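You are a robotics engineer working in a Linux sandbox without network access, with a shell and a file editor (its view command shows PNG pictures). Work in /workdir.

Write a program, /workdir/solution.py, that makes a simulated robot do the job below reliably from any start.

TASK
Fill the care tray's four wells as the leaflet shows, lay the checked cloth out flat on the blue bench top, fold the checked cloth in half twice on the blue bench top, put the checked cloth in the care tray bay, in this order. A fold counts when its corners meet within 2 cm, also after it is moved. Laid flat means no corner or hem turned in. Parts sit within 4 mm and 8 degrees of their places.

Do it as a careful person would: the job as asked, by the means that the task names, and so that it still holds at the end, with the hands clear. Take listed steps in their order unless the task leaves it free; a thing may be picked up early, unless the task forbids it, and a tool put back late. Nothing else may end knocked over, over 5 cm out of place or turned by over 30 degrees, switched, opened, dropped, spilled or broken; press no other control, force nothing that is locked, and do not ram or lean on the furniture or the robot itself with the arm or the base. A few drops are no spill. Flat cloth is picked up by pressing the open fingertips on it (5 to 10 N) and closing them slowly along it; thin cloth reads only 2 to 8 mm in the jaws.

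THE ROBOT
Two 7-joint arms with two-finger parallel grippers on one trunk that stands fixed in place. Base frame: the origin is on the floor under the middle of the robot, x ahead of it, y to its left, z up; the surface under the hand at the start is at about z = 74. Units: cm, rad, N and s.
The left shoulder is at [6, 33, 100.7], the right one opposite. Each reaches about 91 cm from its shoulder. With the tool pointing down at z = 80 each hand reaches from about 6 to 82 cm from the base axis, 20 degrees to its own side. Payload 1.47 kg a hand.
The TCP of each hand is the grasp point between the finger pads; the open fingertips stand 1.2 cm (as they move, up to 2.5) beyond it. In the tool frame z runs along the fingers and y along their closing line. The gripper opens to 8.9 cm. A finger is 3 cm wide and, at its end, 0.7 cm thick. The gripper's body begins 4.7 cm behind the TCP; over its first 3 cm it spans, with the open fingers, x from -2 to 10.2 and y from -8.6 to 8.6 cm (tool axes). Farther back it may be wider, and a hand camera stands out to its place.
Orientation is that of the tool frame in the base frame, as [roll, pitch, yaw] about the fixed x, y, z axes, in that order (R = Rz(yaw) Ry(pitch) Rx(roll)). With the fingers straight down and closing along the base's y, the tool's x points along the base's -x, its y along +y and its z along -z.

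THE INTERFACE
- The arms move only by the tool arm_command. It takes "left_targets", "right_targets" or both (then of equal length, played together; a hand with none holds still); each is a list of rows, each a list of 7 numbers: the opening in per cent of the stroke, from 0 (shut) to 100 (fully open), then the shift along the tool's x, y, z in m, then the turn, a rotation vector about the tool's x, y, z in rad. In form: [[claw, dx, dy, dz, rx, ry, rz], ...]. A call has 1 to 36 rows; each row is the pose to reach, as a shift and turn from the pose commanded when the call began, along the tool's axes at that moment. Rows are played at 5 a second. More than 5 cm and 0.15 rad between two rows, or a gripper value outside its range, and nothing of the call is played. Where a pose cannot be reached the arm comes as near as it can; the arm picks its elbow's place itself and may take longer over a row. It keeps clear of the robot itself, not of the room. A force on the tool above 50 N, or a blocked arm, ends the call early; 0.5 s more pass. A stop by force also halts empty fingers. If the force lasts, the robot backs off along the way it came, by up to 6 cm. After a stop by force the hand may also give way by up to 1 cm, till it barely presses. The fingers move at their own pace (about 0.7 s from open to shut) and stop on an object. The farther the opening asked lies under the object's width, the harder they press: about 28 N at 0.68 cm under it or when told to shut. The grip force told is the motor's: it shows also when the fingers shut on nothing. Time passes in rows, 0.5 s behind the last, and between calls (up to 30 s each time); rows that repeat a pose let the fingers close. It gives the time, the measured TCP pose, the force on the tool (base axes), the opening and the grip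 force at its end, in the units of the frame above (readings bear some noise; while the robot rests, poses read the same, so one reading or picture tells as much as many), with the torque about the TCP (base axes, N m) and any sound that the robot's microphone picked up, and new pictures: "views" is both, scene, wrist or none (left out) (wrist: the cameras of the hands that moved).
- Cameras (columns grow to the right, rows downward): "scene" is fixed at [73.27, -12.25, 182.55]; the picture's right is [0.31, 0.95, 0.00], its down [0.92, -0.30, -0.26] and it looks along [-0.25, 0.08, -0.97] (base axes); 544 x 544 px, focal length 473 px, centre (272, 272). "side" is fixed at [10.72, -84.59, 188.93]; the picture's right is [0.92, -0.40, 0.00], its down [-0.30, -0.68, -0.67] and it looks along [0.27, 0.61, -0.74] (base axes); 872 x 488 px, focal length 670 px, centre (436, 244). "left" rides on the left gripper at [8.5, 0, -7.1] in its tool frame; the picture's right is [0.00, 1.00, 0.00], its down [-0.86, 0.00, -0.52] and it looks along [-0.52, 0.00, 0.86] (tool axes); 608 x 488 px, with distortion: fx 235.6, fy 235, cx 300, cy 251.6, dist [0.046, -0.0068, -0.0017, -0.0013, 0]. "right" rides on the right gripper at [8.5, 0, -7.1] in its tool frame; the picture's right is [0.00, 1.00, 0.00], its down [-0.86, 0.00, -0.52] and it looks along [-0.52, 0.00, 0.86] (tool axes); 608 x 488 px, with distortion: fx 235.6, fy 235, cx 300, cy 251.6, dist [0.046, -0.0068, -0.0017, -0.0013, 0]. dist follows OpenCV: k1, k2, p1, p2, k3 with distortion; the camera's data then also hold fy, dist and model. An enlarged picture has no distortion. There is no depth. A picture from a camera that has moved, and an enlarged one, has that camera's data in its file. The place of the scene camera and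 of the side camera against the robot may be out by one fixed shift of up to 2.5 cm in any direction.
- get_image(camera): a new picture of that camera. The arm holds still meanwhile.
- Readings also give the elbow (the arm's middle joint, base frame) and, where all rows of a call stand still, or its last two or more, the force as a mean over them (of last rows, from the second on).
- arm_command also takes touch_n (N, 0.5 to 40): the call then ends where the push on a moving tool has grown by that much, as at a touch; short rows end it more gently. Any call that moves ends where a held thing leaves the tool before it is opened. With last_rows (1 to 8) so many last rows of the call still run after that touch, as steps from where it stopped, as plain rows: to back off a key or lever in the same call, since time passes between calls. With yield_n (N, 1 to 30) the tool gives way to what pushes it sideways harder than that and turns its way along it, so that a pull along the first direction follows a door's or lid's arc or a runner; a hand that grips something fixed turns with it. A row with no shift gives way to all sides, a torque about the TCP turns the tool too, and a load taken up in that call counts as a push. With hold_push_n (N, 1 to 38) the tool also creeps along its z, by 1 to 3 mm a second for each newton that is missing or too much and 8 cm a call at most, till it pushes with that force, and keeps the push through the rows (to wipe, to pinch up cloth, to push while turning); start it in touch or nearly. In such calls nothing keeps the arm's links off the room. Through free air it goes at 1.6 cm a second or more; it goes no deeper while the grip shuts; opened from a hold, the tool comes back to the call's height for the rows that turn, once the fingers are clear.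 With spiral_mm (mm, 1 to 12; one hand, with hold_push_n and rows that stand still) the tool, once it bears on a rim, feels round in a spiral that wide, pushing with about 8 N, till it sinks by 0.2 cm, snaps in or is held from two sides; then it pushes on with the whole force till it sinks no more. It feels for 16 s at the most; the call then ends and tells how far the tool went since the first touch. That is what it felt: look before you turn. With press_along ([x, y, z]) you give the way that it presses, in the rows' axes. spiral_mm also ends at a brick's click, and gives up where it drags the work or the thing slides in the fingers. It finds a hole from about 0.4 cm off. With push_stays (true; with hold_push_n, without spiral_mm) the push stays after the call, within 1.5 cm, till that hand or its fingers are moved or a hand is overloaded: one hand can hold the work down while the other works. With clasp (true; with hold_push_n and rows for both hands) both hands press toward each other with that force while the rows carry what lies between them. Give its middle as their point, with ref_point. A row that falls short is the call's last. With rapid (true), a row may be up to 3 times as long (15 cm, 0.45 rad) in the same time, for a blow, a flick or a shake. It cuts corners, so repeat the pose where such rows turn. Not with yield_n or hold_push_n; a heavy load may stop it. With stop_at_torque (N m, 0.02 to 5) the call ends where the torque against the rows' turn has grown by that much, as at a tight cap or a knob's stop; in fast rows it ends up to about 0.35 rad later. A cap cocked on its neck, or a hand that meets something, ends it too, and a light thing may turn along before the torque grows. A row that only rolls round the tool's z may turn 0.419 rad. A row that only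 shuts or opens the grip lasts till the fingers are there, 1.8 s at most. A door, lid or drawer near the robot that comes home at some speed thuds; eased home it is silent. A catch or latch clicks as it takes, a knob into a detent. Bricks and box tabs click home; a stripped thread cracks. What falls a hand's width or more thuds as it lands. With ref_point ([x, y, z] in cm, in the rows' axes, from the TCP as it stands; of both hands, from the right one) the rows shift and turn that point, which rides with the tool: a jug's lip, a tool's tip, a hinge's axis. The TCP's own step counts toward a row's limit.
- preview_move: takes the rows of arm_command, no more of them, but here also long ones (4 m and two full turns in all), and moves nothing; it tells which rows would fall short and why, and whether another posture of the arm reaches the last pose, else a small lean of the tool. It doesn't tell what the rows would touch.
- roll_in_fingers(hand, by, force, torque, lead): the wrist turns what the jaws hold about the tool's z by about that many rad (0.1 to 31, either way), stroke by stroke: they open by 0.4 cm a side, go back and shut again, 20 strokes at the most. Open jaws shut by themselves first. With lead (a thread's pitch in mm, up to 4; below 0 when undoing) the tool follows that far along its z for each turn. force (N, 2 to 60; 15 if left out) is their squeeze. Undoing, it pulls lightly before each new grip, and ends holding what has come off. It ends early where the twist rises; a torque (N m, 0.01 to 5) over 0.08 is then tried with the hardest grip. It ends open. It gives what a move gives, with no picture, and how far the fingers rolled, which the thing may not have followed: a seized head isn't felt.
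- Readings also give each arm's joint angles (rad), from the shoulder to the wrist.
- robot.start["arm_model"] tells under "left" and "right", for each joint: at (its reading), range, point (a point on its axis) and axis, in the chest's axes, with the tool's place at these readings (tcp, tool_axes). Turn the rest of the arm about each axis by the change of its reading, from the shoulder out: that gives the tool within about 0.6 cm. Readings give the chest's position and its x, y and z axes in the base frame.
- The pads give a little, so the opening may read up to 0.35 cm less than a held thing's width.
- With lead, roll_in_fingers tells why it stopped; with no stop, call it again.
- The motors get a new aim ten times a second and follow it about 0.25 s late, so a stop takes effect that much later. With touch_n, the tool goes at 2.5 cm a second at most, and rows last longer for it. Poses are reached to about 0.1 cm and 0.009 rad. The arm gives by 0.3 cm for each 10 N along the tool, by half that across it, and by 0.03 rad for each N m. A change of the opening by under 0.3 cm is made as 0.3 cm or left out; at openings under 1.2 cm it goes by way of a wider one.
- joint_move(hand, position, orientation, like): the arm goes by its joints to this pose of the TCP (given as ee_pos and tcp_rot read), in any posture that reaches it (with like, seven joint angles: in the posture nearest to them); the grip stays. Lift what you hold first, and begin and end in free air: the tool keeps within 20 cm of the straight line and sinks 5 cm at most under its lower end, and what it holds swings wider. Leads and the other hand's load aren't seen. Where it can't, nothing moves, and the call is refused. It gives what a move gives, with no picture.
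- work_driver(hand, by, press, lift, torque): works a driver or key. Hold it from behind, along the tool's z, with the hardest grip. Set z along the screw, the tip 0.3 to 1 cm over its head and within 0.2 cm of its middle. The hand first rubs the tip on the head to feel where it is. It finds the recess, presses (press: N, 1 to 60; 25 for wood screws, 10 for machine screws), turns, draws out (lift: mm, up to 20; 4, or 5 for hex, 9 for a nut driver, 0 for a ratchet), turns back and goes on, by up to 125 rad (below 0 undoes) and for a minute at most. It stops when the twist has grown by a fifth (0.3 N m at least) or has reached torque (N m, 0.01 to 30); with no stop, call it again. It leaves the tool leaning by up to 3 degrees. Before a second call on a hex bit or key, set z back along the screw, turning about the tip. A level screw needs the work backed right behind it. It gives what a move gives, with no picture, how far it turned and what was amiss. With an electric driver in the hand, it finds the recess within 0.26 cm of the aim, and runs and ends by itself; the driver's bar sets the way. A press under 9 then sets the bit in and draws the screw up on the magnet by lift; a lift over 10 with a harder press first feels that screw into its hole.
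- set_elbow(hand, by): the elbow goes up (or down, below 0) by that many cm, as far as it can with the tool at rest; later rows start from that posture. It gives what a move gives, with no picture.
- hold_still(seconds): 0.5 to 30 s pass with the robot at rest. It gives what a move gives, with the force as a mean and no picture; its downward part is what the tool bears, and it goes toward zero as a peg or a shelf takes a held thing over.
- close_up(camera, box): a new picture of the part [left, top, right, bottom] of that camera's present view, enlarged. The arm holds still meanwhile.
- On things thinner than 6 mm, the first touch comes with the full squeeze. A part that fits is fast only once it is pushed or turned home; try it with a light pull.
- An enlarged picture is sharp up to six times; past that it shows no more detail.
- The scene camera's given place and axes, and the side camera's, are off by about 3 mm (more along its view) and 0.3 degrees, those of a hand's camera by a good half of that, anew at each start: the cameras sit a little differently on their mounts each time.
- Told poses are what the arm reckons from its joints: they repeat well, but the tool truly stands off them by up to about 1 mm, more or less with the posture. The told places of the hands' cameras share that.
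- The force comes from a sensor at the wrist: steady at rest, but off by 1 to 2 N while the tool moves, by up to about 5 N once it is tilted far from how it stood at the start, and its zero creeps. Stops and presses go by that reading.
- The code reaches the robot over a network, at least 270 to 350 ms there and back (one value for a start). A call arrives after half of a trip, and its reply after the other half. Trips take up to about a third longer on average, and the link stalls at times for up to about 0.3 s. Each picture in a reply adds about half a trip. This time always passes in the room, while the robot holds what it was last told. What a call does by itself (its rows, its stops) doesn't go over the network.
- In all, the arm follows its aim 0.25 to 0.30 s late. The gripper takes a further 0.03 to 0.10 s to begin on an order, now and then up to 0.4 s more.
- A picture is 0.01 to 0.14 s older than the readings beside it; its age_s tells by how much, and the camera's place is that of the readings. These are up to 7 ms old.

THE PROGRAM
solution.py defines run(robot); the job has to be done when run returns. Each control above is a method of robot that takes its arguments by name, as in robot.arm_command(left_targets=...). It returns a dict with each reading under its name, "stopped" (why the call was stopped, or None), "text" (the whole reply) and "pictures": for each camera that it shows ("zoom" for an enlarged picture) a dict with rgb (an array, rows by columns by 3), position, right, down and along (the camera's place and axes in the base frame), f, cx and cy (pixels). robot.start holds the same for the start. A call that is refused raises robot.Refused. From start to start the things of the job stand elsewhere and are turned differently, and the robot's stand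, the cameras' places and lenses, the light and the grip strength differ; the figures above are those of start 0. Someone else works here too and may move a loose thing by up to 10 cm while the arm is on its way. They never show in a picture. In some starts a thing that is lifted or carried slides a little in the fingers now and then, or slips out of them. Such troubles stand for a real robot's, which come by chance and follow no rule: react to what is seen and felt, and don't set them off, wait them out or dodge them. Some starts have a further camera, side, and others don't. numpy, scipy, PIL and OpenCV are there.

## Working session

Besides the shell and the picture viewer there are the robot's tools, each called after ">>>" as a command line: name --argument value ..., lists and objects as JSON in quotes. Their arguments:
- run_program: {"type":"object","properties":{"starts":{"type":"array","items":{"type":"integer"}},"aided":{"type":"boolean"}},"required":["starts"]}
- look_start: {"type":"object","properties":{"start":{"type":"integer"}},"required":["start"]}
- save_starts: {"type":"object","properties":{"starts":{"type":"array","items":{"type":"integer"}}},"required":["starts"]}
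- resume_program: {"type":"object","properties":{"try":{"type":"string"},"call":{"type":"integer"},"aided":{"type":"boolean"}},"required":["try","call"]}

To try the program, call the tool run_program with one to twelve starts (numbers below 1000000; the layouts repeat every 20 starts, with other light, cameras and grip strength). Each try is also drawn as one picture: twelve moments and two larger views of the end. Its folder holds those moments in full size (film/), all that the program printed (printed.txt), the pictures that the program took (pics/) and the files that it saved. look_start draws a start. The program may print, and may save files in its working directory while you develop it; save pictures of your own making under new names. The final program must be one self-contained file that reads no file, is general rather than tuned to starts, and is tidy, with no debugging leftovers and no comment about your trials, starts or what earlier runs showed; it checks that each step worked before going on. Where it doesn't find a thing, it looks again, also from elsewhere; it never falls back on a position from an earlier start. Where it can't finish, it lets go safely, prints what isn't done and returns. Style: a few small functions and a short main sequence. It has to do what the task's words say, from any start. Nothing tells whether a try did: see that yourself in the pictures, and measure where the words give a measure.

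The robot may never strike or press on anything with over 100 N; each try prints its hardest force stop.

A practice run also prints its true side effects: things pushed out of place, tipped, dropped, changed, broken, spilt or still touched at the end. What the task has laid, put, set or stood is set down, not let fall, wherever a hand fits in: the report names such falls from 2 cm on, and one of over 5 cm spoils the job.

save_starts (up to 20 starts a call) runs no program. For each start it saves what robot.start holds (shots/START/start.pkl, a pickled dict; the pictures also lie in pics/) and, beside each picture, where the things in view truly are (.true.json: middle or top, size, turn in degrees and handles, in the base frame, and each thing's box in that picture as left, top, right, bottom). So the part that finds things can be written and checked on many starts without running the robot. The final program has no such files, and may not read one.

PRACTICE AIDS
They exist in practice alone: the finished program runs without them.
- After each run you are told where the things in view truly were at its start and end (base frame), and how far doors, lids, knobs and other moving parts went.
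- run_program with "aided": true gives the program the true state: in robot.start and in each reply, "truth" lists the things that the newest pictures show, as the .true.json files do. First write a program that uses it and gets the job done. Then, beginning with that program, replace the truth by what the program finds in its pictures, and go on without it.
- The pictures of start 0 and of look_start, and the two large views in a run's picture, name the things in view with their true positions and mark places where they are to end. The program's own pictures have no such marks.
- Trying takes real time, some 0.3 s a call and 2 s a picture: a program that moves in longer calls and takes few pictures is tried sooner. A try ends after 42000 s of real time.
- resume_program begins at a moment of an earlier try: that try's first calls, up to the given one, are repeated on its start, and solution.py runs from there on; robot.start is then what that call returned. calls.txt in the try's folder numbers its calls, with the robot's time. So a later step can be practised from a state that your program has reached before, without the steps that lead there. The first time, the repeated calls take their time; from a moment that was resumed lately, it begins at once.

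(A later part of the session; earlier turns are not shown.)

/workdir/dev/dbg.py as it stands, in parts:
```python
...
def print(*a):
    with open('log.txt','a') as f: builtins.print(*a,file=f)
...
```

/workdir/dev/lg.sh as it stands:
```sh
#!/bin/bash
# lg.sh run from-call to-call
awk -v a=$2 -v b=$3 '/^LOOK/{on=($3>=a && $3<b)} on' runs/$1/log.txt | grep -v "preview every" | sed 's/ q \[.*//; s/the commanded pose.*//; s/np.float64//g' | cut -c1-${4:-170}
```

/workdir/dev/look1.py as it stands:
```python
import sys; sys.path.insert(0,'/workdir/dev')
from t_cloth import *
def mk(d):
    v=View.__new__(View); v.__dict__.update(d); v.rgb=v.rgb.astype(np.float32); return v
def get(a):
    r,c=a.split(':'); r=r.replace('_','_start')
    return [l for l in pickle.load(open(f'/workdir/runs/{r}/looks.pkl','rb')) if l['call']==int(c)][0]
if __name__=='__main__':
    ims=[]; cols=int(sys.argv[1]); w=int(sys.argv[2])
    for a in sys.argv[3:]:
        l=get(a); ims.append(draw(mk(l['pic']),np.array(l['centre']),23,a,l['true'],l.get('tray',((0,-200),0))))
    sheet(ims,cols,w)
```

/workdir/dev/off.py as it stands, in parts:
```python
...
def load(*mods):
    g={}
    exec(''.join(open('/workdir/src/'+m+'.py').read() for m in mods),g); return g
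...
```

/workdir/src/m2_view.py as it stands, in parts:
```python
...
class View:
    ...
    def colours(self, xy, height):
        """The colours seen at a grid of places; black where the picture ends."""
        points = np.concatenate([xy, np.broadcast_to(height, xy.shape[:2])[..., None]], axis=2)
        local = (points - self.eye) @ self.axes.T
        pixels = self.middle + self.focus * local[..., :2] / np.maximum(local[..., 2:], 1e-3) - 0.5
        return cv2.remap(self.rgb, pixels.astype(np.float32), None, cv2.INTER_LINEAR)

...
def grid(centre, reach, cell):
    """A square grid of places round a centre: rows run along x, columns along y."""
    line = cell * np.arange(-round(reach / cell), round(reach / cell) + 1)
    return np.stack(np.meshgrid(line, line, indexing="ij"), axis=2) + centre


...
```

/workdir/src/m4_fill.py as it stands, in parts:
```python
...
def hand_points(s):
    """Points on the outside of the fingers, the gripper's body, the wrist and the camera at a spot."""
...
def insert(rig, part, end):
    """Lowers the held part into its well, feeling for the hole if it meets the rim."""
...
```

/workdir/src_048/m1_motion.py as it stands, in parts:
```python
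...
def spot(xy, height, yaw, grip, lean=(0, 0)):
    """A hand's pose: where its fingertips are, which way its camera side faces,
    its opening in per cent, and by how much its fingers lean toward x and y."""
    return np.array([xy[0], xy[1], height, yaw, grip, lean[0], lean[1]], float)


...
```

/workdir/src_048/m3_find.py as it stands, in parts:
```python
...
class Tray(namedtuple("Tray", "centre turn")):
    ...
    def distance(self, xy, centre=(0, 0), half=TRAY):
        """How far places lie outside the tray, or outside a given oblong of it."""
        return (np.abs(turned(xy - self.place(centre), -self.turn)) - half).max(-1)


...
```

```bash
cd /workdir && python dev/look1.py 4 400 054_74:235 054_64:$(grep '^LOOK' runs/054_start64/log.txt | tail -2 | head -1 | awk '{print $3}') 2>&1 | tail -3; for s in 64 68 72 74 77; do echo $s; grep -E '^LOOK|FOLD' runs/054_start$s/log.txt | tail -6 | cut -c1-330; done
```

```text
64
  FOLDED ahead/side/z [[-7.8, -16.6, 0.8], [-7.7, -16.8, 0.2], [-7.3, 16.8, 0.1], [-7.5, 16.5, 0.2]]
LOOK call 175 t 405.3 area 52.2 true 0.51 [[75.1, 13.1, 74.8], [75.2, 13.3, 74.2], [45.9, -3.2, 74.1], [46.3, -3.2, 74.2]] sides [34.  16.9 33.9 17.1] gaps [0.9 0.5 0.4 0. ] mism 0.4 33.6
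FOLD2 195
  FOLDED ahead/side/z [[-8.2, 8.1, 0.8], [-8.0, 7.9, 0.5], [-8.0, 8.1, 0.1], [-5.9, 8.6, 0.3]]
LOOK call 198 t 467.6 area 26.9 true 0.26 [[62.3, 11.9, 74.8], [62.1, 12.0, 74.5], [62.1, 11.8, 74.1], [60.2, 10.8, 74.3]] sides [17.6 17.1 16.9 17.3] gaps [0.1 0.2 0.5 0.1] mism 2.1 2.4
LOOK call 212 t 503.3 area 26.2 true 0.26 [[55.8, -14.5, 75.9], [55.8, -14.5, 75.3], [56.0, -14.6, 75.2], [55.8, -14.8, 75.0]] sides [16.9 17.  17.2 17. ] gaps [0.2 0.3 0.3 0.2] mism 0.3 0.3
68
  FOLDED ahead/side/z [[-8.1, -17.2, 0.3], [-7.5, -17.0, 0.1], [-7.9, 16.6, 0.1], [-8.1, 16.7, 0.3]]
LOOK call 193 t 450.9 area 52.7 true 0.52 [[79.4, 10.6, 74.3], [78.9, 11.0, 74.1], [50.0, -6.2, 74.1], [50.1, -6.4, 74.3]] sides [34.1 17.2 34.  17.1] gaps [0.5 0.3 0.3 0. ] mism 0.6 33.9
FOLD2 195
  FOLDED ahead/side/z [[-8.5, 7.9, 0.5], [-8.2, 7.2, 0.4], [-8.3, 8.0, 0.1], [-6.3, 8.3, 0.1]]
LOOK call 216 t 506.1 area 27.3 true 0.26 [[67.7, 3.5, 74.5], [67.3, 4.1, 74.4], [67.5, 3.4, 74.1], [65.7, 2.6, 74.1]] sides [17.7 17.2 17.  17.4] gaps [0.3 0.2 0.4 0.2] mism 2.0 2.2
LOOK call 231 t 544.7 area 26.4 true 0.27 [[60.9, -24.6, 75.3], [60.2, -24.6, 75.1], [61.0, -24.5, 74.9], [60.9, -25.0, 74.7]] sides [16.8 17.  17.1 17.4] gaps [0.2 0.3 0.2 0.3] mism 0.7 0.8
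72
  FOLDED ahead/side/z [[-7.7, 16.3, 0.1], [-7.8, 15.8, 1.7], [-7.8, -16.9, 1.0], [-7.5, -16.7, 0.7]]
LOOK call 425 t 1083.8 area 51.9 true 0.51 [[41.3, 2.5, 74.1], [41.8, 2.6, 75.7], [70.1, 19.0, 75.0], [69.8, 19.1, 74.7]] sides [33.8 17.1 33.6 17. ] gaps [0.2 0.6 0.6 0.1] mism 0.5 33.2
FOLD2 195
  FOLDED ahead/side/z [[-8.2, 7.8, 0.1], [-6.6, 8.3, 0.1], [-8.3, 8.2, 1.3], [-8.4, 7.6, 0.9]]
LOOK call 448 t 1146.2 area 26.8 true 0.27 [[58.5, 13.4, 74.1], [57.1, 12.5, 74.1], [58.7, 13.0, 75.3], [58.7, 13.6, 74.9]] sides [17.1 17.3 17.1 17.3] gaps [0.1 0.2 0.4 0.3] mism 1.7 1.9
LOOK call 462 t 1183.3 area 26.1 true 0.27 [[51.1, -14.9, 74.9], [51.2, -14.9, 74.7], [51.2, -14.9, 76.0], [50.9, -14.7, 75.8]] sides [16.8 17.1 17.  17. ] gaps [0.3 0.3 0.3 0.2] mism 0.3 0.4
74
  FOLDED ahead/side/z [[-8.4, -16.7, 0.8], [-8.0, -16.4, 0.1], [-8.0, 16.5, 0.1], [-8.1, 16.4, 0.2]]
LOOK call 198 t 468.9 area 51.3 true 0.51 [[37.7, 19.7, 74.8], [37.8, 19.2, 74.1], [66.3, 2.8, 74.1], [66.2, 2.9, 74.2]] sides [17.3 33.7 16.6 33.5] gaps [0.4 0.1 0.5 0.3] mism 0.5 33.2
FOLD2 195
  FOLDED ahead/side/z [[-6.8, -7.6, 0.1], [-8.2, -7.0, 0.1], [-8.6, -7.6, 0.2], [-8.3, -7.6, 0.4]]
LOOK call 221 t 532.3 area 26.1 true 0.26 [[52.6, 13.2, 74.1], [54.1, 13.0, 74.1], [54.3, 13.7, 74.2], [54.0, 13.6, 74.4]] sides [17.2 16.9 16.9 17. ] gaps [0.1 0.4 0.3 0.5] mism 1.5 1.8
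LOOK call 235 t 566.1 area 26.0 true 0.26 [[31.5, -29.6, 74.7], [32.2, -28.8, 74.7], [32.3, -28.6, 74.8], [35.0, -29.4, 75.3]] sides [17.4 16.4 17.  17.2] gaps [0.2 0.3 0.6 0.8] mism 2.8 3.5
77
  FOLDED ahead/side/z [[-7.7, -16.9, 0.1], [-8.1, -16.9, 0.4], [-8.0, 16.8, 0.9], [-7.7, 16.7, 0.6]]
LOOK call 260 t 621.6 area 52.5 true 0.52 [[70.4, 10.7, 74.1], [70.5, 10.4, 74.4], [41.3, -6.4, 74.9], [41.3, -6.1, 74.6]] sides [33.8 17.3 33.8 17.1] gaps [0.3 0.3 0.3 0.2] mism 0.3 33.8
FOLD2 195
  FOLDED ahead/side/z [[-8.4, 8.2, 0.4], [-8.2, 8.5, 0.6], [-7.0, 8.2, 0.1], [-8.1, 7.9, 0.1]]
LOOK call 283 t 682.6 area 26.8 true 0.27 [[59.1, 3.2, 74.4], [59.0, 2.9, 74.6], [57.8, 2.8, 74.1], [58.7, 3.4, 74.1]] sides [17.  17.5 17.2 17.2] gaps [0.3 0.4 0.3 0.1] mism 1.1 1.4
LOOK call 297 t 720.7 area 26.1 true 0.26 [[52.1, -24.5, 75.2], [52.1, -24.5, 75.4], [52.3, -25.2, 74.7], [51.9, -24.6, 74.7]] sides [17.1 16.9 17.  16.8] gaps [0.1 0.1 0.1 0.2] mism 0.7 0.7
```

View /workdir/view/a.png

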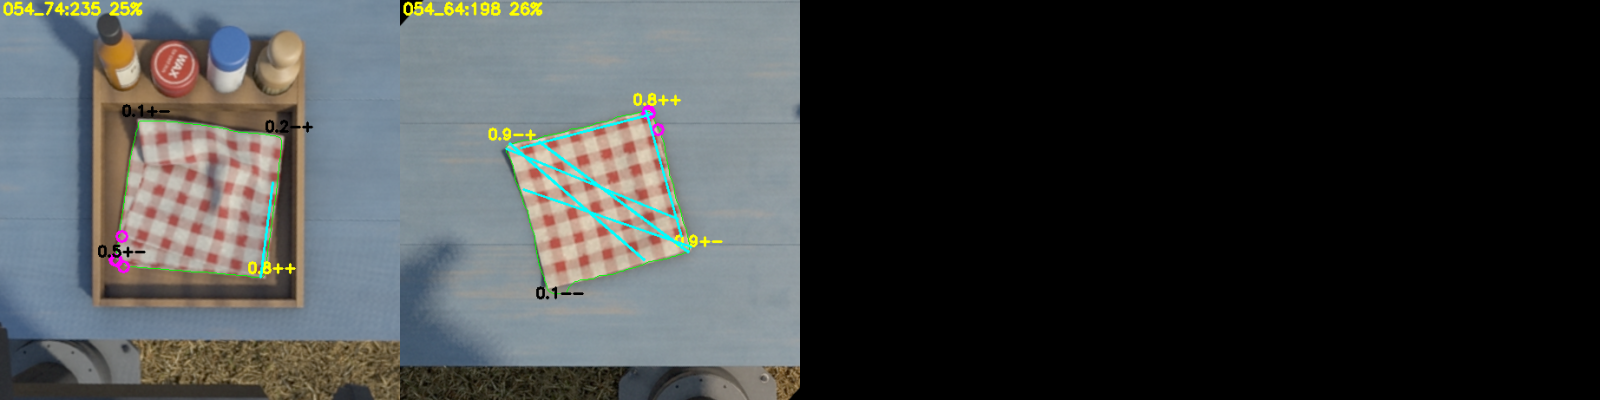

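```bash
cd /workdir && sed -n '/^def pinch_in_turn/,/^def relay/p' runs/050_start41/solution.py;  sed -n '/^def pinch_in_turn/,/^def relay/p' runs/049_start41/solution.py; cat runs/049_start41/log.txt | cut -c1-200 | grep -v preview; tail -8 runs/054_start74/log.txt | cut -c1-250; grep -n -A8 'LOOK call 221' runs/054_start74/log.txt | cut -c1-250; ls runs/054_start74/film runs/054_start74/pics | tail -40
```

```text
def pinch_in_turn(rig, spots, thickness):
    """Pinches a doubled cloth at its crease and raises a ridge, round which the other hand gets both layers too."""
    (first, crease), (second, hems) = spots.items()
    rig.move({hand: [s + [0, 0, 6, 0, 0, 0, 0]] for hand, s in spots.items()})
    if not (pinch_up(rig, {first: crease}, thickness) and rig.move({first: [rig.shifted(first, up=RIDGE)]}, step=1)):
        return False
    if DEBUG: cc(rig, 'ridge')
    closing = [spot(hems[:2], 1.4, hems[3], grip, hems[5:]) for grip in (hems[4], 30, 0, 0)]
    rig.move({second: closing[:1]}, step=1.5) and rig.play({second: closing})
    if DEBUG: info(rig, spots, 'ridge'); cc(rig, 'closed')
    return holding(rig, spots, thickness)


def relay(rig, plan):
def pinch_in_turn(rig, spots, thickness):
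    """Pinches a doubled cloth at its crease and raises a ridge, round which the other hand gets both layers too."""
    (first, crease), (second, hems) = spots.items()
    rig.move({hand: [s + [0, 0, 6, 0, 0, 0, 0]] for hand, s in spots.items()})
    if not (pinch_up(rig, {first: crease}, thickness) and rig.move({first: [rig.shifted(first, up=RIDGE)]}, step=1)):
        return False
    if DEBUG: cc(rig, 'ridge')
    closing = [spot(hems[:2], 0.7, hems[3], grip, hems[5:]) for grip in (hems[4], 60, 45, 30, 15, 0, 0, 0, 0)]
    rig.move({second: closing[:1]}, step=1.5) and rig.play({second: closing})
    if DEBUG: info(rig, spots, 'ridge'); cc(rig, 'closed')
    return holding(rig, spots, thickness)


def relay(rig, plan):
LOOK call 4 t 385.8 area 50.5 true 0.51 [[37.5, -1.6, 74.2], [66.3, 15.3, 74.2], [66.4, 15.7, 74.1], [37.6, -1.2, 74.1]] sides [33.4 16.6 33.6 16.7] gaps [0.4 0.4 0.5 0.2] mism 0.4 33.7
  plan merit 1.4 [48. 14.] 180 {'left': [[45.0, 20.0, 120.0], [63.0, 20.0, 90.0], [41.0, 21.0, 90.0]], 'right': [[51.0, 10.0, 300.0], [63.0, 8.0, 270.0], [41.0, 7.0, 270.0]]}
   pinch left [44.8, 19.7, 0.2, 119.8, 0.0, 0.5, -0.1] F [0.5, -0.2, 0.8] open 0.65 ff 4.3 q [-1.8, -0.4, 2.1, 2.4, 0.6, 0.6, 2.0]
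   ridge t 411.3 corners [[38.0, 1.4, 74.2], [64.0, 16.6, 74.2], [64.1, 17.1, 74.1], [38.1, 1.7, 74.1]] open 0.44 top 80.9
   ridge left [44.7, 19.6, 5.4, 119.9, 0.0, -0.0, -0.3] F [0.1, 0.1, -0.2] open 0.65 ff 4.1 q [-1.5, -0.2, 1.8, 2.4, 0.4, 0.7, 2.2]
   ridge right [50.6, 9.7, 0.8, -59.9, 0.0, -0.0, -0.1] F [-0.2, -0.2, 1.4] open 0.49 ff 27.6 q [0.8, 0.7, -0.1, 1.6, 0.1, 0.8, 1.8]
   closed t 432.0 corners [[41.6, 1.8, 74.3], [61.8, 13.5, 74.2], [61.9, 13.7, 74.1], [41.6, 2.1, 74.1]] open 0.36 top 80.9
   STOP call 16 t=437.8 stopped in row 3 (right hand): the force on the tool changed by as much as was asked; the 
   hang t 439.7 corners [[61.3, 6.6, 79.0], [62.6, 6.2, 79.4], [62.4, 6.5, 78.7], [62.3, 7.1, 78.7]] open 0.09 top 95.1
    left [62.9, 19.1, 17.0, 90.3, 0.0, -0.2, 0.2] F [0.1, 0.0, -0.2] open 0.65 ff 4.2 q [-0.5, 0.7, 1.0, 1.6, -0.6, 1.3, 2.2]
    right [62.9, 8.7, 16.9, -90.4, 0.0, 4.6, 3.5] F [0.0, -0.4, 0.2] open 0.49 ff 28.0 q [0.7, 0.8, -0.2, 0.9, 0.1, 1.3, 2.2]
   laid t 445.4 corners [[51.7, 5.9, 74.1], [51.2, 3.6, 74.1], [51.4, 4.0, 74.1], [52.1, 5.5, 74.3]] open 0.2 top 79.0
(True, array([48., 14.]))
  FOLDED ahead/side/z [[-3.9, 9.2, 0.1], [-3.6, 11.6, 0.1], [-3.7, 11.2, 0.1], [-4.3, 9.6, 0.3]]
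LOOK call 27 t 464.2 area 24.8 true 0.25 [[51.9, 4.8, 74.1], [51.6, 2.4, 74.1], [51.7, 2.8, 74.1], [52.3, 4.4, 74.3]] sides [16.1 16.9 16.4 16.9] gaps [0.4 0.5 0.8 0.3] mism 0.6 2.4
   measure [ 52.56 -35.48] 0.94
   measure [ 52.53 -35.34] 0.64
   measure [ 52.5  -41.02] 0.92
   measure [ 52.49 -40.81] 0.74
   measure [ 52.52 -46.41] 0.63
   measure [ 52.49 -46.24] 0.57
SEATED 4
Done: the wells are filled and the folded cloth lies in the bay.
113:LOOK call 221 t 532.3 area 26.1 true 0.26 [[52.6, 13.2, 74.1], [54.1, 13.0, 74.1], [54.3, 13.7, 74.2], [54.0, 13.6, 74.4]] sides [17.2 16.9 16.9 17. ] gaps [0.1 0.4 0.3 0.5] mism 1.5 1.8
114-   pinch right [43.1, 2.3, 0.5, -76.8, 0.0, 5.1, 1.1] F [-0.6, 0.1, 2.9] open 0.53 ff 20.1 q [0.3, 0.5, 0.4, 2.1, -0.5, 0.6, 2.5]
115-   stow right [38.4, -44.8, 2.0, -1.4, 0.0, 0.8, 19.8] F [0.0, -0.2, 1.3] open 0.49 ff 18.9 q [-0.8, 0.1, 0.3, 2.5, 0.4, 0.7, -0.8]
116-    t 557.3 corners [[31.5, -29.6, 74.7], [32.2, -28.8, 74.7], [32.3, -28.6, 74.8], [35.0, -29.4, 75.3]] open 0.25 top 78.1
117-STOW
118-LOOK call 235 t 566.1 area 26.0 true 0.26 [[31.5, -29.6, 74.7], [32.2, -28.8, 74.7], [32.3, -28.6, 74.8], [35.0, -29.4, 75.3]] sides [17.4 16.4 17.  17.2] gaps [0.2 0.3 0.6 0.8] mism 2.8 3.5
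119-   measure [ 52.61 -29.85] 0.72
120-   measure [ 52.62 -29.78] 0.82
121-   measure [ 52.56 -35.48] 0.94
127_zoom.json
127_zoom.png
148_zoom.json
148_zoom.png
151_zoom.json
151_zoom.png
171_zoom.json
171_zoom.png
174_zoom.json
174_zoom.png
194_zoom.json
194_zoom.png
206_zoom.json
206_zoom.png
218_zoom.json
218_zoom.png
238_zoom.json
238_zoom.png
263_zoom.json
263_zoom.png
266_zoom.json
266_zoom.png
279_zoom.json
279_zoom.png
281_zoom.json
281_zoom.png
283_zoom.json
283_zoom.png
285_zoom.json
285_zoom.png
287_zoom.json
287_zoom.png
289_zoom.json
289_zoom.png
291_zoom.json
291_zoom.png
293_zoom.json
293_zoom.png
295_zoom.json
295_zoom.png
```

```bash
cd /workdir && for d in runs/039_start0 runs/04[1-5]_start* runs/052* runs/053*; do if grep -q '^STOW' $d/log.txt 2>/dev/null; then echo $d; grep -E '^LOOK|^STOW' $d/log.txt | grep -B1 -A1 '^STOW' | sed 's/LOOK call//; s/sides.*mism/mism/' | cut -c1-170; fi; done; grep -n 'def stow' -A22 runs/045_start41/solution.py | cut -c1-170
```

```text
runs/039_start0
 239 t 603.9 area 26.3 true 0.26 [[56.3, 22.9, 74.1], [56.3, 22.4, 74.4], [55.0, 23.0, 74.1], [55.8, 22.4, 74.1]] mism 1.0 1.4
STOW True
runs/045_start50
 461 t 1148.9 area 26.4 true 0.27 [[62.5, -3.2, 74.6], [62.3, -3.3, 74.7], [60.8, -3.5, 74.1], [60.4, -1.4, 74.4]] mism 2.1 2.8
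STOW True
runs/045_start51
 284 t 698.4 area 26.3 true 0.27 [[54.8, 0.5, 74.1], [56.1, 1.3, 74.4], [56.7, 1.1, 74.2], [56.3, 1.6, 74.1]] mism 1.5 2.0
STOW True
 302 t 747.3 area 25.7 true 0.27 [[24.9, -40.5, 74.7], [25.9, -40.6, 75.1], [25.7, -41.4, 74.7], [26.5, -41.3, 74.7]] mism 1.0 1.8
runs/045_start52
 254 t 613.5 area 26.1 true 0.27 [[55.5, 10.5, 74.1], [57.0, 10.7, 74.8], [57.4, 10.7, 74.7], [57.2, 11.1, 74.3]] mism 1.5 1.9
STOW True
runs/045_start53
 285 t 732.7 area 27.1 true 0.26 [[60.5, 10.0, 74.1], [62.0, 10.2, 74.5], [62.0, 10.8, 74.2], [62.3, 11.1, 74.1]] mism 1.5 2.1
STOW True
 303 t 781.1 area 26.1 true 0.26 [[40.1, -30.9, 74.7], [40.2, -31.6, 75.4], [40.6, -31.6, 75.0], [40.3, -31.6, 74.8]] mism 0.7 0.9
runs/045_start56
 207 t 482.4 area 26.4 true 0.25 [[57.6, 12.5, 74.1], [58.9, 12.1, 74.1], [59.1, 12.2, 74.2], [58.6, 12.3, 74.5]] mism 1.0 1.5
STOW True
 225 t 526.8 area 26.0 true 0.27 [[56.2, -44.9, 74.7], [55.0, -47.1, 74.7], [55.0, -47.1, 74.9], [54.0, -47.2, 75.1]] mism 2.5 3.2
1301:def stow(rig, things, cloth):
1302-    """Takes the folded cloth by the middle of its crease and lays it in the bay. True if it was set down there."""
1303-    park(rig, "left")
1304-    crease, opposite = min((ends[::way] for ends in middle_lines(cloth) for way in (1, -1)), key=lambda ends: ends[0, 0])
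1305-    outward = unit(crease - opposite)
1306-    yaw, held = angle_of(outward) - 90, crease - 3 * outward
1307-    grasp = spot(crease - outward, 0.9, yaw, 45, -5 * outward)
1308-    survey(rig, things)
1309-    rig.move({"right": [grasp + [0, 0, 15, 0, 0, 0, 0]]})
1310-    if not pinch_up(rig, {"right": grasp}, 0.3, -outward):
1311-        let_go(rig, ["right"])
1312-        return False
1313-    lift = [spot(held, 4, yaw, 0), spot(held - 7 * outward, 15, yaw, 0), spot(held - 7 * outward, 32, yaw, 0)]
1314-    course = [spot(things.tray.place(BAY + (-0.6, ahead)), BAY_FLOOR + height, things.tray.turn, 0,
1315-                   -lead * heading(things.tray.turn + 90))
1316-              for ahead, height, lead in ((-16, 32, 0), (-16, 19, 0), (-8, 13.5, 0), (4, 2.5, 15), (6.5, 1.3, 20))]
1317-    done = (rig.move({"right": lift + course[:2]}, step=2.5, rest=3) and holding(rig, ["right"])
1318-            and rig.move({"right": course[2:]}, step=2))
1319-    if DEBUG: info(rig, ['right'], 'stow'); cc(rig)
1320-    if not done and holding(rig, ["right"]):
1321-        rise(rig, "right", 32)
1322-        rig.move({"right": lift[::-1]}, step=2)
1323-    let_go(rig, ["right"], 30)
```

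```bash
cd /workdir && grep -n 'STOP' runs/054_start72/log.txt | cut -c1-200; grep -n -i 'force\| N\b' runs/054_start72/calls.txt | head -10 | cut -c1-200; head -3 runs/054_start72/calls.txt | cut -c1-300; echo; head -60 runs/054_start75/log.txt | sed 's/ q \[.*//' | cut -c1-170
```

```text
14:   STOP call 17 t=43.6 stopped in row 6 (right hand): the force on the tool changed by as much as was asked; the 
24:   STOP call 32 t=72.5 stopped in row 6 (right hand): the force on the tool changed by as much as was asked; the 
34:   STOP call 47 t=100.1 stopped in row 6 (right hand): the force on the tool changed by as much as was asked; the 
44:   STOP call 62 t=126.9 stopped in row 6 (right hand): the force on the tool changed by as much as was asked; the 
61:   STOP call 100 t=213.9 stopped in row 3 (left hand): the force on the tool changed by as much as was asked; the c
74:   STOP call 120 t=266.1 stopped in row 28 (right hand): the force on the tool passed its limit at 65 N (the readin
134:   STOP call 256 t=627.0 stopped in row 4 (right hand): the force on the tool changed by as much as was asked; the 
151:   STOP call 295 t=738.2 stopped in row 5 (left hand): the force on the tool changed by as much as was asked; the c
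170:   STOP call 331 t=841.8 stopped in row 5 (right hand): the force on the tool changed by as much as was asked; the 
180:   STOP call 349 t=898.4 stopped in row 5 (left hand): the force on the tool changed by as much as was asked; the c
1 4.1 s joint_move
2 5.7 s arm_command
3 9.2 s joint_move

   find wax tin (array([71.7,  1.7]), 0, None) 1.0
   find scouring salt jar (array([ 73.1, -24.3]), 0, None) 0.96
   find flax oil bottle (array([ 71.6, -17.1]), 0, None) 0.97
   find pot brush (array([ 72.9, -33. ]), 0, None) 0.9
   measure [ 62.66 -20.27] 0.92
   measure [ 62.33 -20.21] 0.87
  lens [ 0.03 -0.17 -0.  ]
   measure [ 62.54 -14.65] 0.94
   find flax oil bottle (array([ 71.9, -17. ]), 0, None) 0.95
   measure [ 71.8  -16.89] 0.68
   grip right [71.8, -16.9, 3.7, -86.3, 32.7, -0.1, -0.1] F [-0.4, -0.4, 2.3] open 3.56 ff 18.2
  way [[72.0, -17.0, 8.0, -86.0], [63.0, -15.0, 8.0, -90.0], [63.0, -15.0, 8.0, -90.0], [63.0, -15.0, 8.0, -90.0]]
  TRUE flax oil bottle [0.06 0.05] foot 77.2 tilt 0 t 39.8
   STOP call 17 t=41.4 stopped in row 4 (right hand): the force on the tool changed by as much as was asked; the 
   down right [62.5, -14.7, 6.3, -90.0, 32.7, -0.0, 0.0] F [-0.7, -0.5, -0.7] open 3.56 ff 18.3
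   spiral right [62.5, -14.8, 4.9, -89.5, 32.7, 0.8, 0.5] F [2.9, 2.5, 5.3] open 3.53 ff 17.8
SPIRAL flax oil bottle
   measure [ 62.64 -14.62] 0.7
   measure [ 62.61 -14.54] 0.88
   measure [ 62.66 -20.12] 0.88
   find wax tin (array([71.7,  1.9]), 0, None) 1.0
   measure [71.65  1.96] 0.94
   grip right [71.6, 1.9, 1.5, -132.1, 48.4, 8.8, 4.6] F [0.1, 0.2, 0.8] open 4.97 ff 17.9
  way [[72.0, 2.0, 11.0, -132.0], [71.0, -20.0, 11.0, -90.0], [71.0, -20.0, 11.0, -90.0], [63.0, -20.0, 11.0, -90.0]]
  TRUE wax tin [-0.06  0.02] foot 77.1 tilt 3 t 85.7
   STOP call 33 t=88.0 stopped in row 6 (right hand): the force on the tool changed by as much as was asked; the 
   down right [62.7, -20.1, 3.0, -89.8, 48.4, 0.1, 9.5] F [0.2, -0.6, 0.6] open 4.97 ff 17.2
   measure [ 62.71 -20.08] 0.93
   measure [ 62.68 -19.93] 0.72
   measure [ 62.59 -25.77] 0.92
   find scouring salt jar (array([ 73.5, -24.1]), 0, None) 0.99
   measure [ 73.51 -24.09] 0.74
   grip right [73.5, -24.0, 2.9, -92.5, 36.0, -0.1, 0.1] F [-0.4, -0.3, 0.5] open 3.89 ff 22.6
  way [[73.0, -24.0, 7.0, -92.0], [63.0, -26.0, 7.0, -90.0], [63.0, -26.0, 7.0, -90.0], [63.0, -26.0, 7.0, -90.0]]
  TRUE scouring salt jar [-0.09 -0.03] foot 77.4 tilt 0 t 110.9
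   STOP call 48 t=113.2 stopped in row 6 (right hand): the force on the tool changed by as much as was asked; the 
   down right [62.6, -25.8, 4.3, -90.2, 36.0, 0.1, -0.0] F [-0.6, -0.8, 0.8] open 3.89 ff 22.6
   measure [ 62.68 -25.8 ] 0.89
   measure [ 62.66 -25.58] 0.81
   measure [ 62.52 -31.02] 0.91
   find pot brush (array([ 73.1, -33. ]), 0, None) 0.94
   measure [ 73.09 -32.87] 0.54
   grip right [73.1, -32.8, 1.6, -89.8, 41.7, -0.0, -0.1] F [-0.3, -0.2, 0.7] open 4.32 ff 17.7
  way [[73.0, -33.0, 6.0, -90.0], [63.0, -31.0, 6.0, -90.0], [63.0, -31.0, 6.0, -90.0], [63.0, -31.0, 6.0, -90.0]]
  TRUE pot brush [-0.02 -0.08] foot 77.4 tilt 1 t 136.6
   STOP call 63 t=138.9 stopped in row 6 (right hand): the force on the tool changed by as much as was asked; the 
   down right [62.5, -30.9, 3.0, -90.2, 41.7, 0.3, 0.1] F [0.1, -0.5, 0.6] open 4.32 ff 18.4
   measure [ 62.59 -31.02] 0.56
   measure [ 62.57 -30.8 ] 0.62
filled 69 145.4
LOOK call 76 t 156.5 area 28.6 true 0.27 [[47.7, 47.4, 74.1], [45.6, 38.4, 74.8], [60.8, 50.8, 74.1], [57.3, 58.5, 74.3]] sides [21.  15.6 23.9 16.8] gaps [2.4 5.6 3.1 0.
   preview every row is in reach
  plan merit 1.6 [54. 19.] 90 {'left': [[48.0, 41.0, 51.0], [54.0, -4.0, -90.0], [54.0, 43.0, -90.0]]}
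   pinch left [48.0, 40.6, 0.4, 51.2, 0.0, 0.1, -0.3] F [0.4, -0.7, 3.0] open 0.43 ff 5.2
   hang t 187.1 corners [[54.9, -4.8, 96.8], [54.8, -0.8, 119.2], [53.1, -5.3, 94.9], [53.5, -10.6, 84.6]] open 0.16 top 121.7
    left [54.1, -4.1, 45.1, -89.7, 0.0, 12.8, -9.9] F [0.6, 0.4, -0.1] open 0.43 ff 4.5
TIP 90
LOOK call 95 t 210.1 area 40.0 true 0.39 [[56.6, 21.2, 74.1], [53.4, 47.2, 74.1], [53.4, 25.0, 74.1], [47.8, 9.0, 74.2]] sides [36.2 16.3 36.5 20.1] gaps [ 2.3  7.4 12.2 
   preview every row is in reach
  plan merit -9.0 [59. 11.] 0 {'right': [[48.0, 13.0, 31.0], [35.0, 2.0, 90.0], [72.0, 2.0, 90.0]], 'left': [[62.0, 23.0, 50.0], [35.0, 20.0, 90.0], [72.0, 21.0, 90.0]]}
```

```bash
cd /workdir && sed -n 66,80p runs/054_start72/log.txt | cut -c1-420; sed -n 116,123p runs/054_start72/calls.txt; echo; grep -E '^LOOK|plan|STOP|^(TIP|HEM|EDGE|WIPE|MEND|FOLD|NOPLAN|STOW)' runs/054_start75/log.txt | tail -n +5 | sed 's/true.*//' | cut -c1-210 | head -70; ls runs/054_start75/film
```

```text
LOOK call 110 t 235.7 area 77.4 true 0.79 [[68.2, 29.4, 74.1], [36.5, 19.8, 74.1], [38.5, -2.5, 74.1], [71.7, -0.9, 74.1]] sides [32.3 23.9 30.5 32.1] gaps [0.9 0.2 0.7 1.4] mism 30.5 43.6
   preview left hand would fall short: row 4, 5, 6, 7, 8 (row 4: the arm would meet the other arm; short by 1.6 cm and 0.559 rad; another posture of the arm reaches the last pose) right hand would fall short: row 6, 7 (row 6: the arm would meet the other arm; short by 3.
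   preview left hand would fall short: row 4, 5, 6, 7, 8, 9 (row 4: the arm would meet the other arm; short by 1.6 cm and 0.559 rad; another posture of the arm reaches the last pose) right hand would fall short: row 6, 7 (row 6: the arm would meet the other arm; short by
   preview left hand would fall short: row 4, 5, 6, 7, 8 (row 4: the arm would meet the other arm; short by 1.6 cm and 0.559 rad; another posture of the arm reaches the last pose) right hand would fall short: row 6, 7 (row 6: the arm would meet the other arm; short by 3.
   preview every row is in reach
  plan merit -2.8 [55. 26.] 150 {'left': [[40.0, 1.0, -0.0], [82.0, 26.0, -120.0], [50.0, 45.0, -120.0]], 'right': [[68.0, 1.0, 195.0], [68.0, 3.0, 60.0], [36.0, 21.0, 60.0]]}
   pinch left [40.4, 0.6, 0.1, -0.1, 0.0, 0.1, -0.3] F [0.7, -0.7, 0.8] open 0.24 ff 27.5 q [-0.0, 0.5, 0.8, 2.2, -0.6, 0.6, 1.2]
   pinch right [67.7, 1.2, 0.2, 195.1, 0.0, 0.9, 0.7] F [-0.3, 0.1, 3.6] open 0.48 ff 3.2 q [0.5, 1.1, 0.1, 1.0, -0.1, 1.1, -2.9]
   STOP call 120 t=266.1 stopped in row 28 (right hand): the force on the tool passed its limit at 65 N (the readin
   hang t 266.1 corners [[65.0, -4.7, 77.7], [77.1, 25.4, 80.4], [74.5, 22.1, 105.5], [68.7, -1.0, 102.1]] open 0.12 top 108.5
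    left [74.0, 19.8, 32.9, -105.8, 0.0, 27.2, -2.6] F [14.6, 20.8, 3.4] open 0.24 ff 27.8 q [-0.4, 0.5, 0.9, 1.4, -0.6, 1.0, -1.4]
    right [68.9, 1.3, 30.9, 76.1, 0.0, 17.3, 9.4] F [-16.7, -23.3, -0.1] open 0.24 ff 28.4 q [0.6, 0.6, -0.2, 1.0, 0.1, 1.2, -0.9]
HEM FAILED 150
LOOK call 130 t 290.3 area 86.6 true 0.87 [[55.1, 2.6, 74.1], [73.8, 30.3, 74.1], [47.3, 47.8, 74.1], [36.6, 17.0, 74.2]] sides [34.  23.7 33.5 32.6] gaps [0.3 0.6 0.3 1.3] mism 31.8 45.9
   preview every row is in reach
116 247.1 s arm_command
117 249.3 s arm_command
118 258.2 s arm_command
119 259.7 s arm_command
120 266.1 s arm_command
121 273.5 s arm_command
122 275.2 s arm_command
123 278.1 s arm_command

LOOK call 76 t 156.5 area 28.6 
  plan merit 1.6 [54. 19.] 90 {'left': [[48.0, 41.0, 51.0], [54.0, -4.0, -90.0], [54.0, 43.0, -90.0]]}
TIP 90
LOOK call 95 t 210.1 area 40.0 
  plan merit -9.0 [59. 11.] 0 {'right': [[48.0, 13.0, 31.0], [35.0, 2.0, 90.0], [72.0, 2.0, 90.0]], 'left': [[62.0, 23.0, 50.0], [35.0, 20.0, 90.0], [72.0, 21.0, 90.0]]}
HEM 0
LOOK call 113 t 260.8 area 77.8 
  plan merit -1.4 [53. 11.] 180 {'left': [[46.0, 3.0, 2.0], [76.0, 25.0, -90.0], [39.0, 26.0, -90.0]], 'right': [[73.0, 3.0, 18.0], [76.0, -2.0, -90.0], [39.0, -3.0, -90.0]]}
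HEM 180
LOOK call 132 t 315.5 area 88.2 
WIPE
LOOK call 143 t 341.9 area 100.6 
WIPE
LOOK call 154 t 367.2 area 101.6 
  plan merit 0.6 [57. 11.] 120 {'right': [[53.0, -5.0, 448.0], [52.0, -9.0, 390.0], [41.0, 10.0, 390.0]], 'left': [[54.0, 24.0, 88.0], [77.0, 6.0, 30.0], [66.0, 25.0, 30.0]]}
FOLD1 120
LOOK call 172 t 414.2 area 52.2 
  plan merit 1.3 [53. 17.] 195 {'right': [[61.0, 6.0, 300.0], [69.0, 15.0, 285.0], [48.0, 9.0, 285.0]], 'left': [[54.0, 17.0, 120.0], [65.0, 28.0, 105.0], [44.0, 22.0, 105.0]]}
FOLD2 FAILED 195
LOOK call 189 t 452.7 area 50.0 
  plan merit 1.3 [53. 17.] 195 {'right': [[61.0, 6.0, 302.0], [69.0, 15.0, 285.0], [47.0, 9.0, 285.0]], 'left': [[54.0, 17.0, 122.0], [65.0, 28.0, 105.0], [44.0, 22.0, 105.0]]}
FOLD2 195
LOOK call 212 t 513.4 area 28.1 
  plan merit 1.6 [54. 19.] 90 {'left': [[44.0, 22.0, 316.0], [54.0, -4.0, 270.0], [54.0, 43.0, 270.0]]}
TIP FAILED 90
LOOK call 229 t 557.8 area 24.0 
  plan merit 1.6 [54. 19.] 90 {'left': [[46.0, -2.0, 18.0], [54.0, -4.0, -90.0], [54.0, 43.0, -90.0]]}
TIP 90
LOOK call 249 t 611.0 area 33.0 
  plan merit 1.6 [54. 19.] 90 {'left': [[52.0, 42.0, 276.0], [54.0, -4.0, 270.0], [54.0, 43.0, 270.0]]}
TIP 90
LOOK call 273 t 674.6 area 37.4 
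  plan merit 1.6 [54. 19.] 90 {'left': [[58.0, 16.0, 86.0], [54.0, -4.0, -90.0], [54.0, 43.0, -90.0]]}
TIP 90
LOOK call 290 t 729.9 area 36.8 
  plan merit -0.1 [52. 16.] 180 {'right': [[47.0, 10.0, 259.0], [76.0, 2.0, 270.0], [39.0, -3.0, 270.0]], 'left': [[52.0, 38.0, 79.0], [76.0, 30.0, 90.0], [39.0, 35.0, 90.0]]}
   STOP call 298 t=759.9 stopped in row 7 (left hand): the force on the tool changed by as much as was asked; the c
EDGE 180
LOOK call 310 t 785.0 area 54.7 
  plan merit 1.6 [58. 14.] 0 {'right': [[42.0, -4.0, -121.0], [35.0, 1.0, -90.0], [72.0, 0.0, -90.0]], 'left': [[55.0, 20.0, 72.0], [35.0, 28.0, 90.0], [72.0, 29.0, 90.0]]}
HEM 0
LOOK call 328 t 833.4 area 95.2 
WIPE
LOOK call 339 t 858.9 area 98.8 
WIPE
LOOK call 350 t 884.3 area 99.4 
  plan merit 0.6 [57. 11.] 120 {'right': [[57.0, 2.0, 450.0], [52.0, -9.0, 390.0], [41.0, 10.0, 390.0]], 'left': [[57.0, 31.0, 90.0], [77.0, 6.0, 30.0], [66.0, 25.0, 30.0]]}
FOLD1 120
LOOK call 368 t 933.8 area 52.3 
  plan merit 1.3 [52. 17.] 195 {'right': [[61.0, 6.0, 300.0], [69.0, 15.0, 285.0], [47.0, 9.0, 285.0]], 'left': [[54.0, 17.0, 120.0], [65.0, 28.0, 105.0], [44.0, 22.0, 105.0]]}
FOLD2 195
LOOK call 391 t 993.7 area 28.3 
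  plan merit 1.6 [54. 19.] 90 {'left': [[44.0, 21.0, 333.0], [54.0, -4.0, 270.0], [54.0, 43.0, 270.0]]}
TIP FAILED 90
LOOK call 408 t 1041.5 area 21.3 
  plan merit 1.6 [54. 19.] 90 {'left': [[47.0, -1.0, 352.0], [54.0, -4.0, 270.0], [54.0, 43.0, 270.0]]}
TIP 90
LOOK call 428 t 1094.5 area 34.0 
  plan merit -1.4 [54. 14.] 0 {'left': [[59.0, 35.0, 84.0], [30.0, 23.0, 90.0], [67.0, 28.0, 90.0]], 'right': [[57.0, 18.0, -96.0], [30.0, 5.0, -90.0], [67.0, 0.0, -90.0]]}
   STOP call 436 t=1128.3 stopped in row 13 (left hand): the force on the tool changed by as much as was asked; the 
EDGE 0
LOOK call 446 t 1152.4 area 61.2 
  plan merit 1.5 [52. 11.] 180 {'left': [[48.0, 23.0, 112.0], [76.0, 24.0, 90.0], [39.0, 25.0, 90.0]], 'right': [[60.0, -0.0, 309.0], [76.0, -2.0, 270.0], [39.0, -2.0, 270.0]]}
HEM 180
LOOK call 464 t 1204.1 area 92.1 
WIPE
LOOK call 475 t 1229.9 area 98.0 
WIPE
LOOK call 486 t 1256.2 area 99.4 
  plan merit 0.6 [57. 11.] 120 {'right': [[50.0, -4.0, 440.0], [52.0, -9.0, 390.0], [41.0, 10.0, 390.0]], 'left': [[55.0, 25.0, 80.0], [77.0, 6.0, 30.0], [66.0, 25.0, 30.0]]}
00_0s.png
01_60s.png
02_97s.png
03_158s.png
04_230s.png
05_333s.png
06_463s.png
07_641s.png
08_840s.png
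09_1038s.png
10_1216s.png
11_1358s.png
```

```bash
cd /workdir && python - <<'E'
import sys; sys.path.insert(0,'dev')
from look1 import *
L=pickle.load(open('runs/054_start75/looks.pkl','rb'))
ims=[]
for l in L:
    v=mk(l['pic']); p=grid(np.array([62.,-16]),9,0.1)
    im=v.colours(p,6)[::-1,::-1].astype('u1').copy(); cv2.putText(im,str(l['call']),(2,14),0,0.5,(255,255,0),1); ims.append(im)
while len(ims)%9: ims.append(0*ims[0])
cv2.imwrite('view/a.png',np.vstack([np.hstack(ims[i:i+9]) for i in range(0,len(ims),9)])[...,::-1])
E
```

```text
(no output)
```

View /workdir/view/a.png

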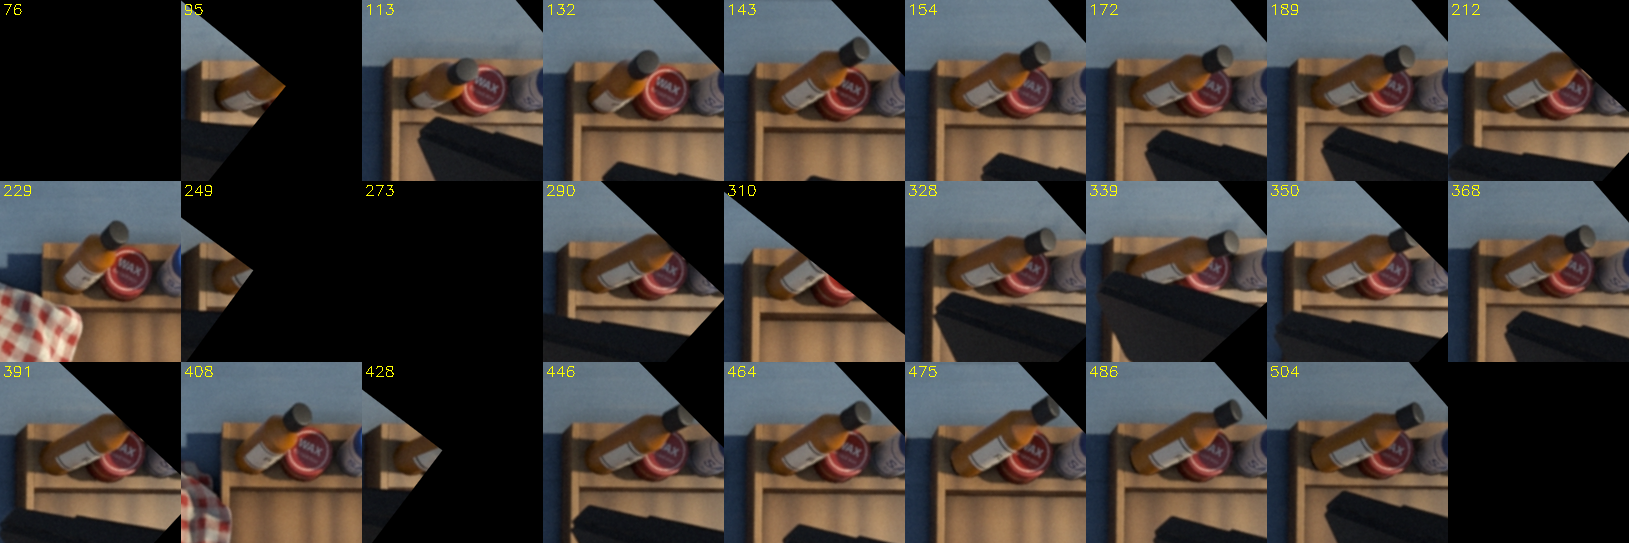

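```bash
cd /workdir && dev/lg.sh 054_start75 132 144 260; sed -n 133,143p runs/054_start75/calls.txt | tr '\n' ';'; cat > dev/t_clear.py <<'E'
import sys; sys.path.insert(0,'/workdir/dev')
src=''.join(open(f'/workdir/src/{f}').read() for f in sorted(__import__('os').listdir('/workdir/src')) if f[0]=='m' and f[1].isdigit())
exec(src)
a=spot((74,19.8),32.9,-105.8,0,(27.2,-2.6)); b=spot((68.9,1.3),30.9,76.1,0,(17.3,9.4))
d=spatial.distance.cdist(hand_points(a),hand_points(b)); i,j=np.unravel_index(d.argmin(),d.shape); print(d.min(),i,j,hand_points(a)[i],hand_points(b)[j])
E
python dev/t_clear.py
```

```text
LOOK call 132 t 315.5 area 88.2 true 0.88 [[65.0, -7.1, 74.8], [65.9, 26.3, 74.1], [37.2, 27.4, 74.1], [36.1, -5.2, 74.3]] sides [32.7 29.7 33.6 29.6] gaps [1.  0.5 0.5 0.7] mism 29.0 44.3
WIPE
   wipe left [70.9, 24.6, 0.1, 88.1, 0.0, -0.0, -0.1] F [-0.8, -1.0, 4.0] open 0.0 ff 19.0
   wipe right [70.1, -6.4, 0.1, -91.7, 0.0, -0.0, -0.2] F [-1.0, 0.0, 4.6] open 0.0 ff 19.2
LOOK call 143 t 341.9 area 100.6 true 1.0 [[71.0, -7.6, 74.6], [71.8, 26.1, 74.1], [38.6, 26.6, 74.1], [37.5, -6.2, 74.2]] sides [33.2 33.4 33.9 33.3] gaps [0.5 0.3 0.4 0.3] mism 33.5 47.1
WIPE
   wipe left [37.8, 25.5, 0.1, 88.3, 0.0, 0.3, -0.1] F [0.7, -0.7, 2.7] open 0.0 ff 17.1
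   wipe right [37.1, -5.3, 0.1, -91.6, 0.0, 0.2, 0.5] F [0.9, 0.0, 3.9] open 0.0 ff 18.8
133 322.6 s arm_command;134 324.5 s arm_command;135 327.4 s arm_command;136 328.9 s arm_command;137 330.4 s arm_command;138 333.5 s joint_move;139 335.2 s arm_command;140 337.0 s arm_command;141 340.3 s joint_move;142 341.9 s arm_command;143 342.3 s close_up;0.6810599731908805 39 44 [71.64282162  8.8914735  40.32817337] [71.53893135  9.40636946 40.76168422]
```

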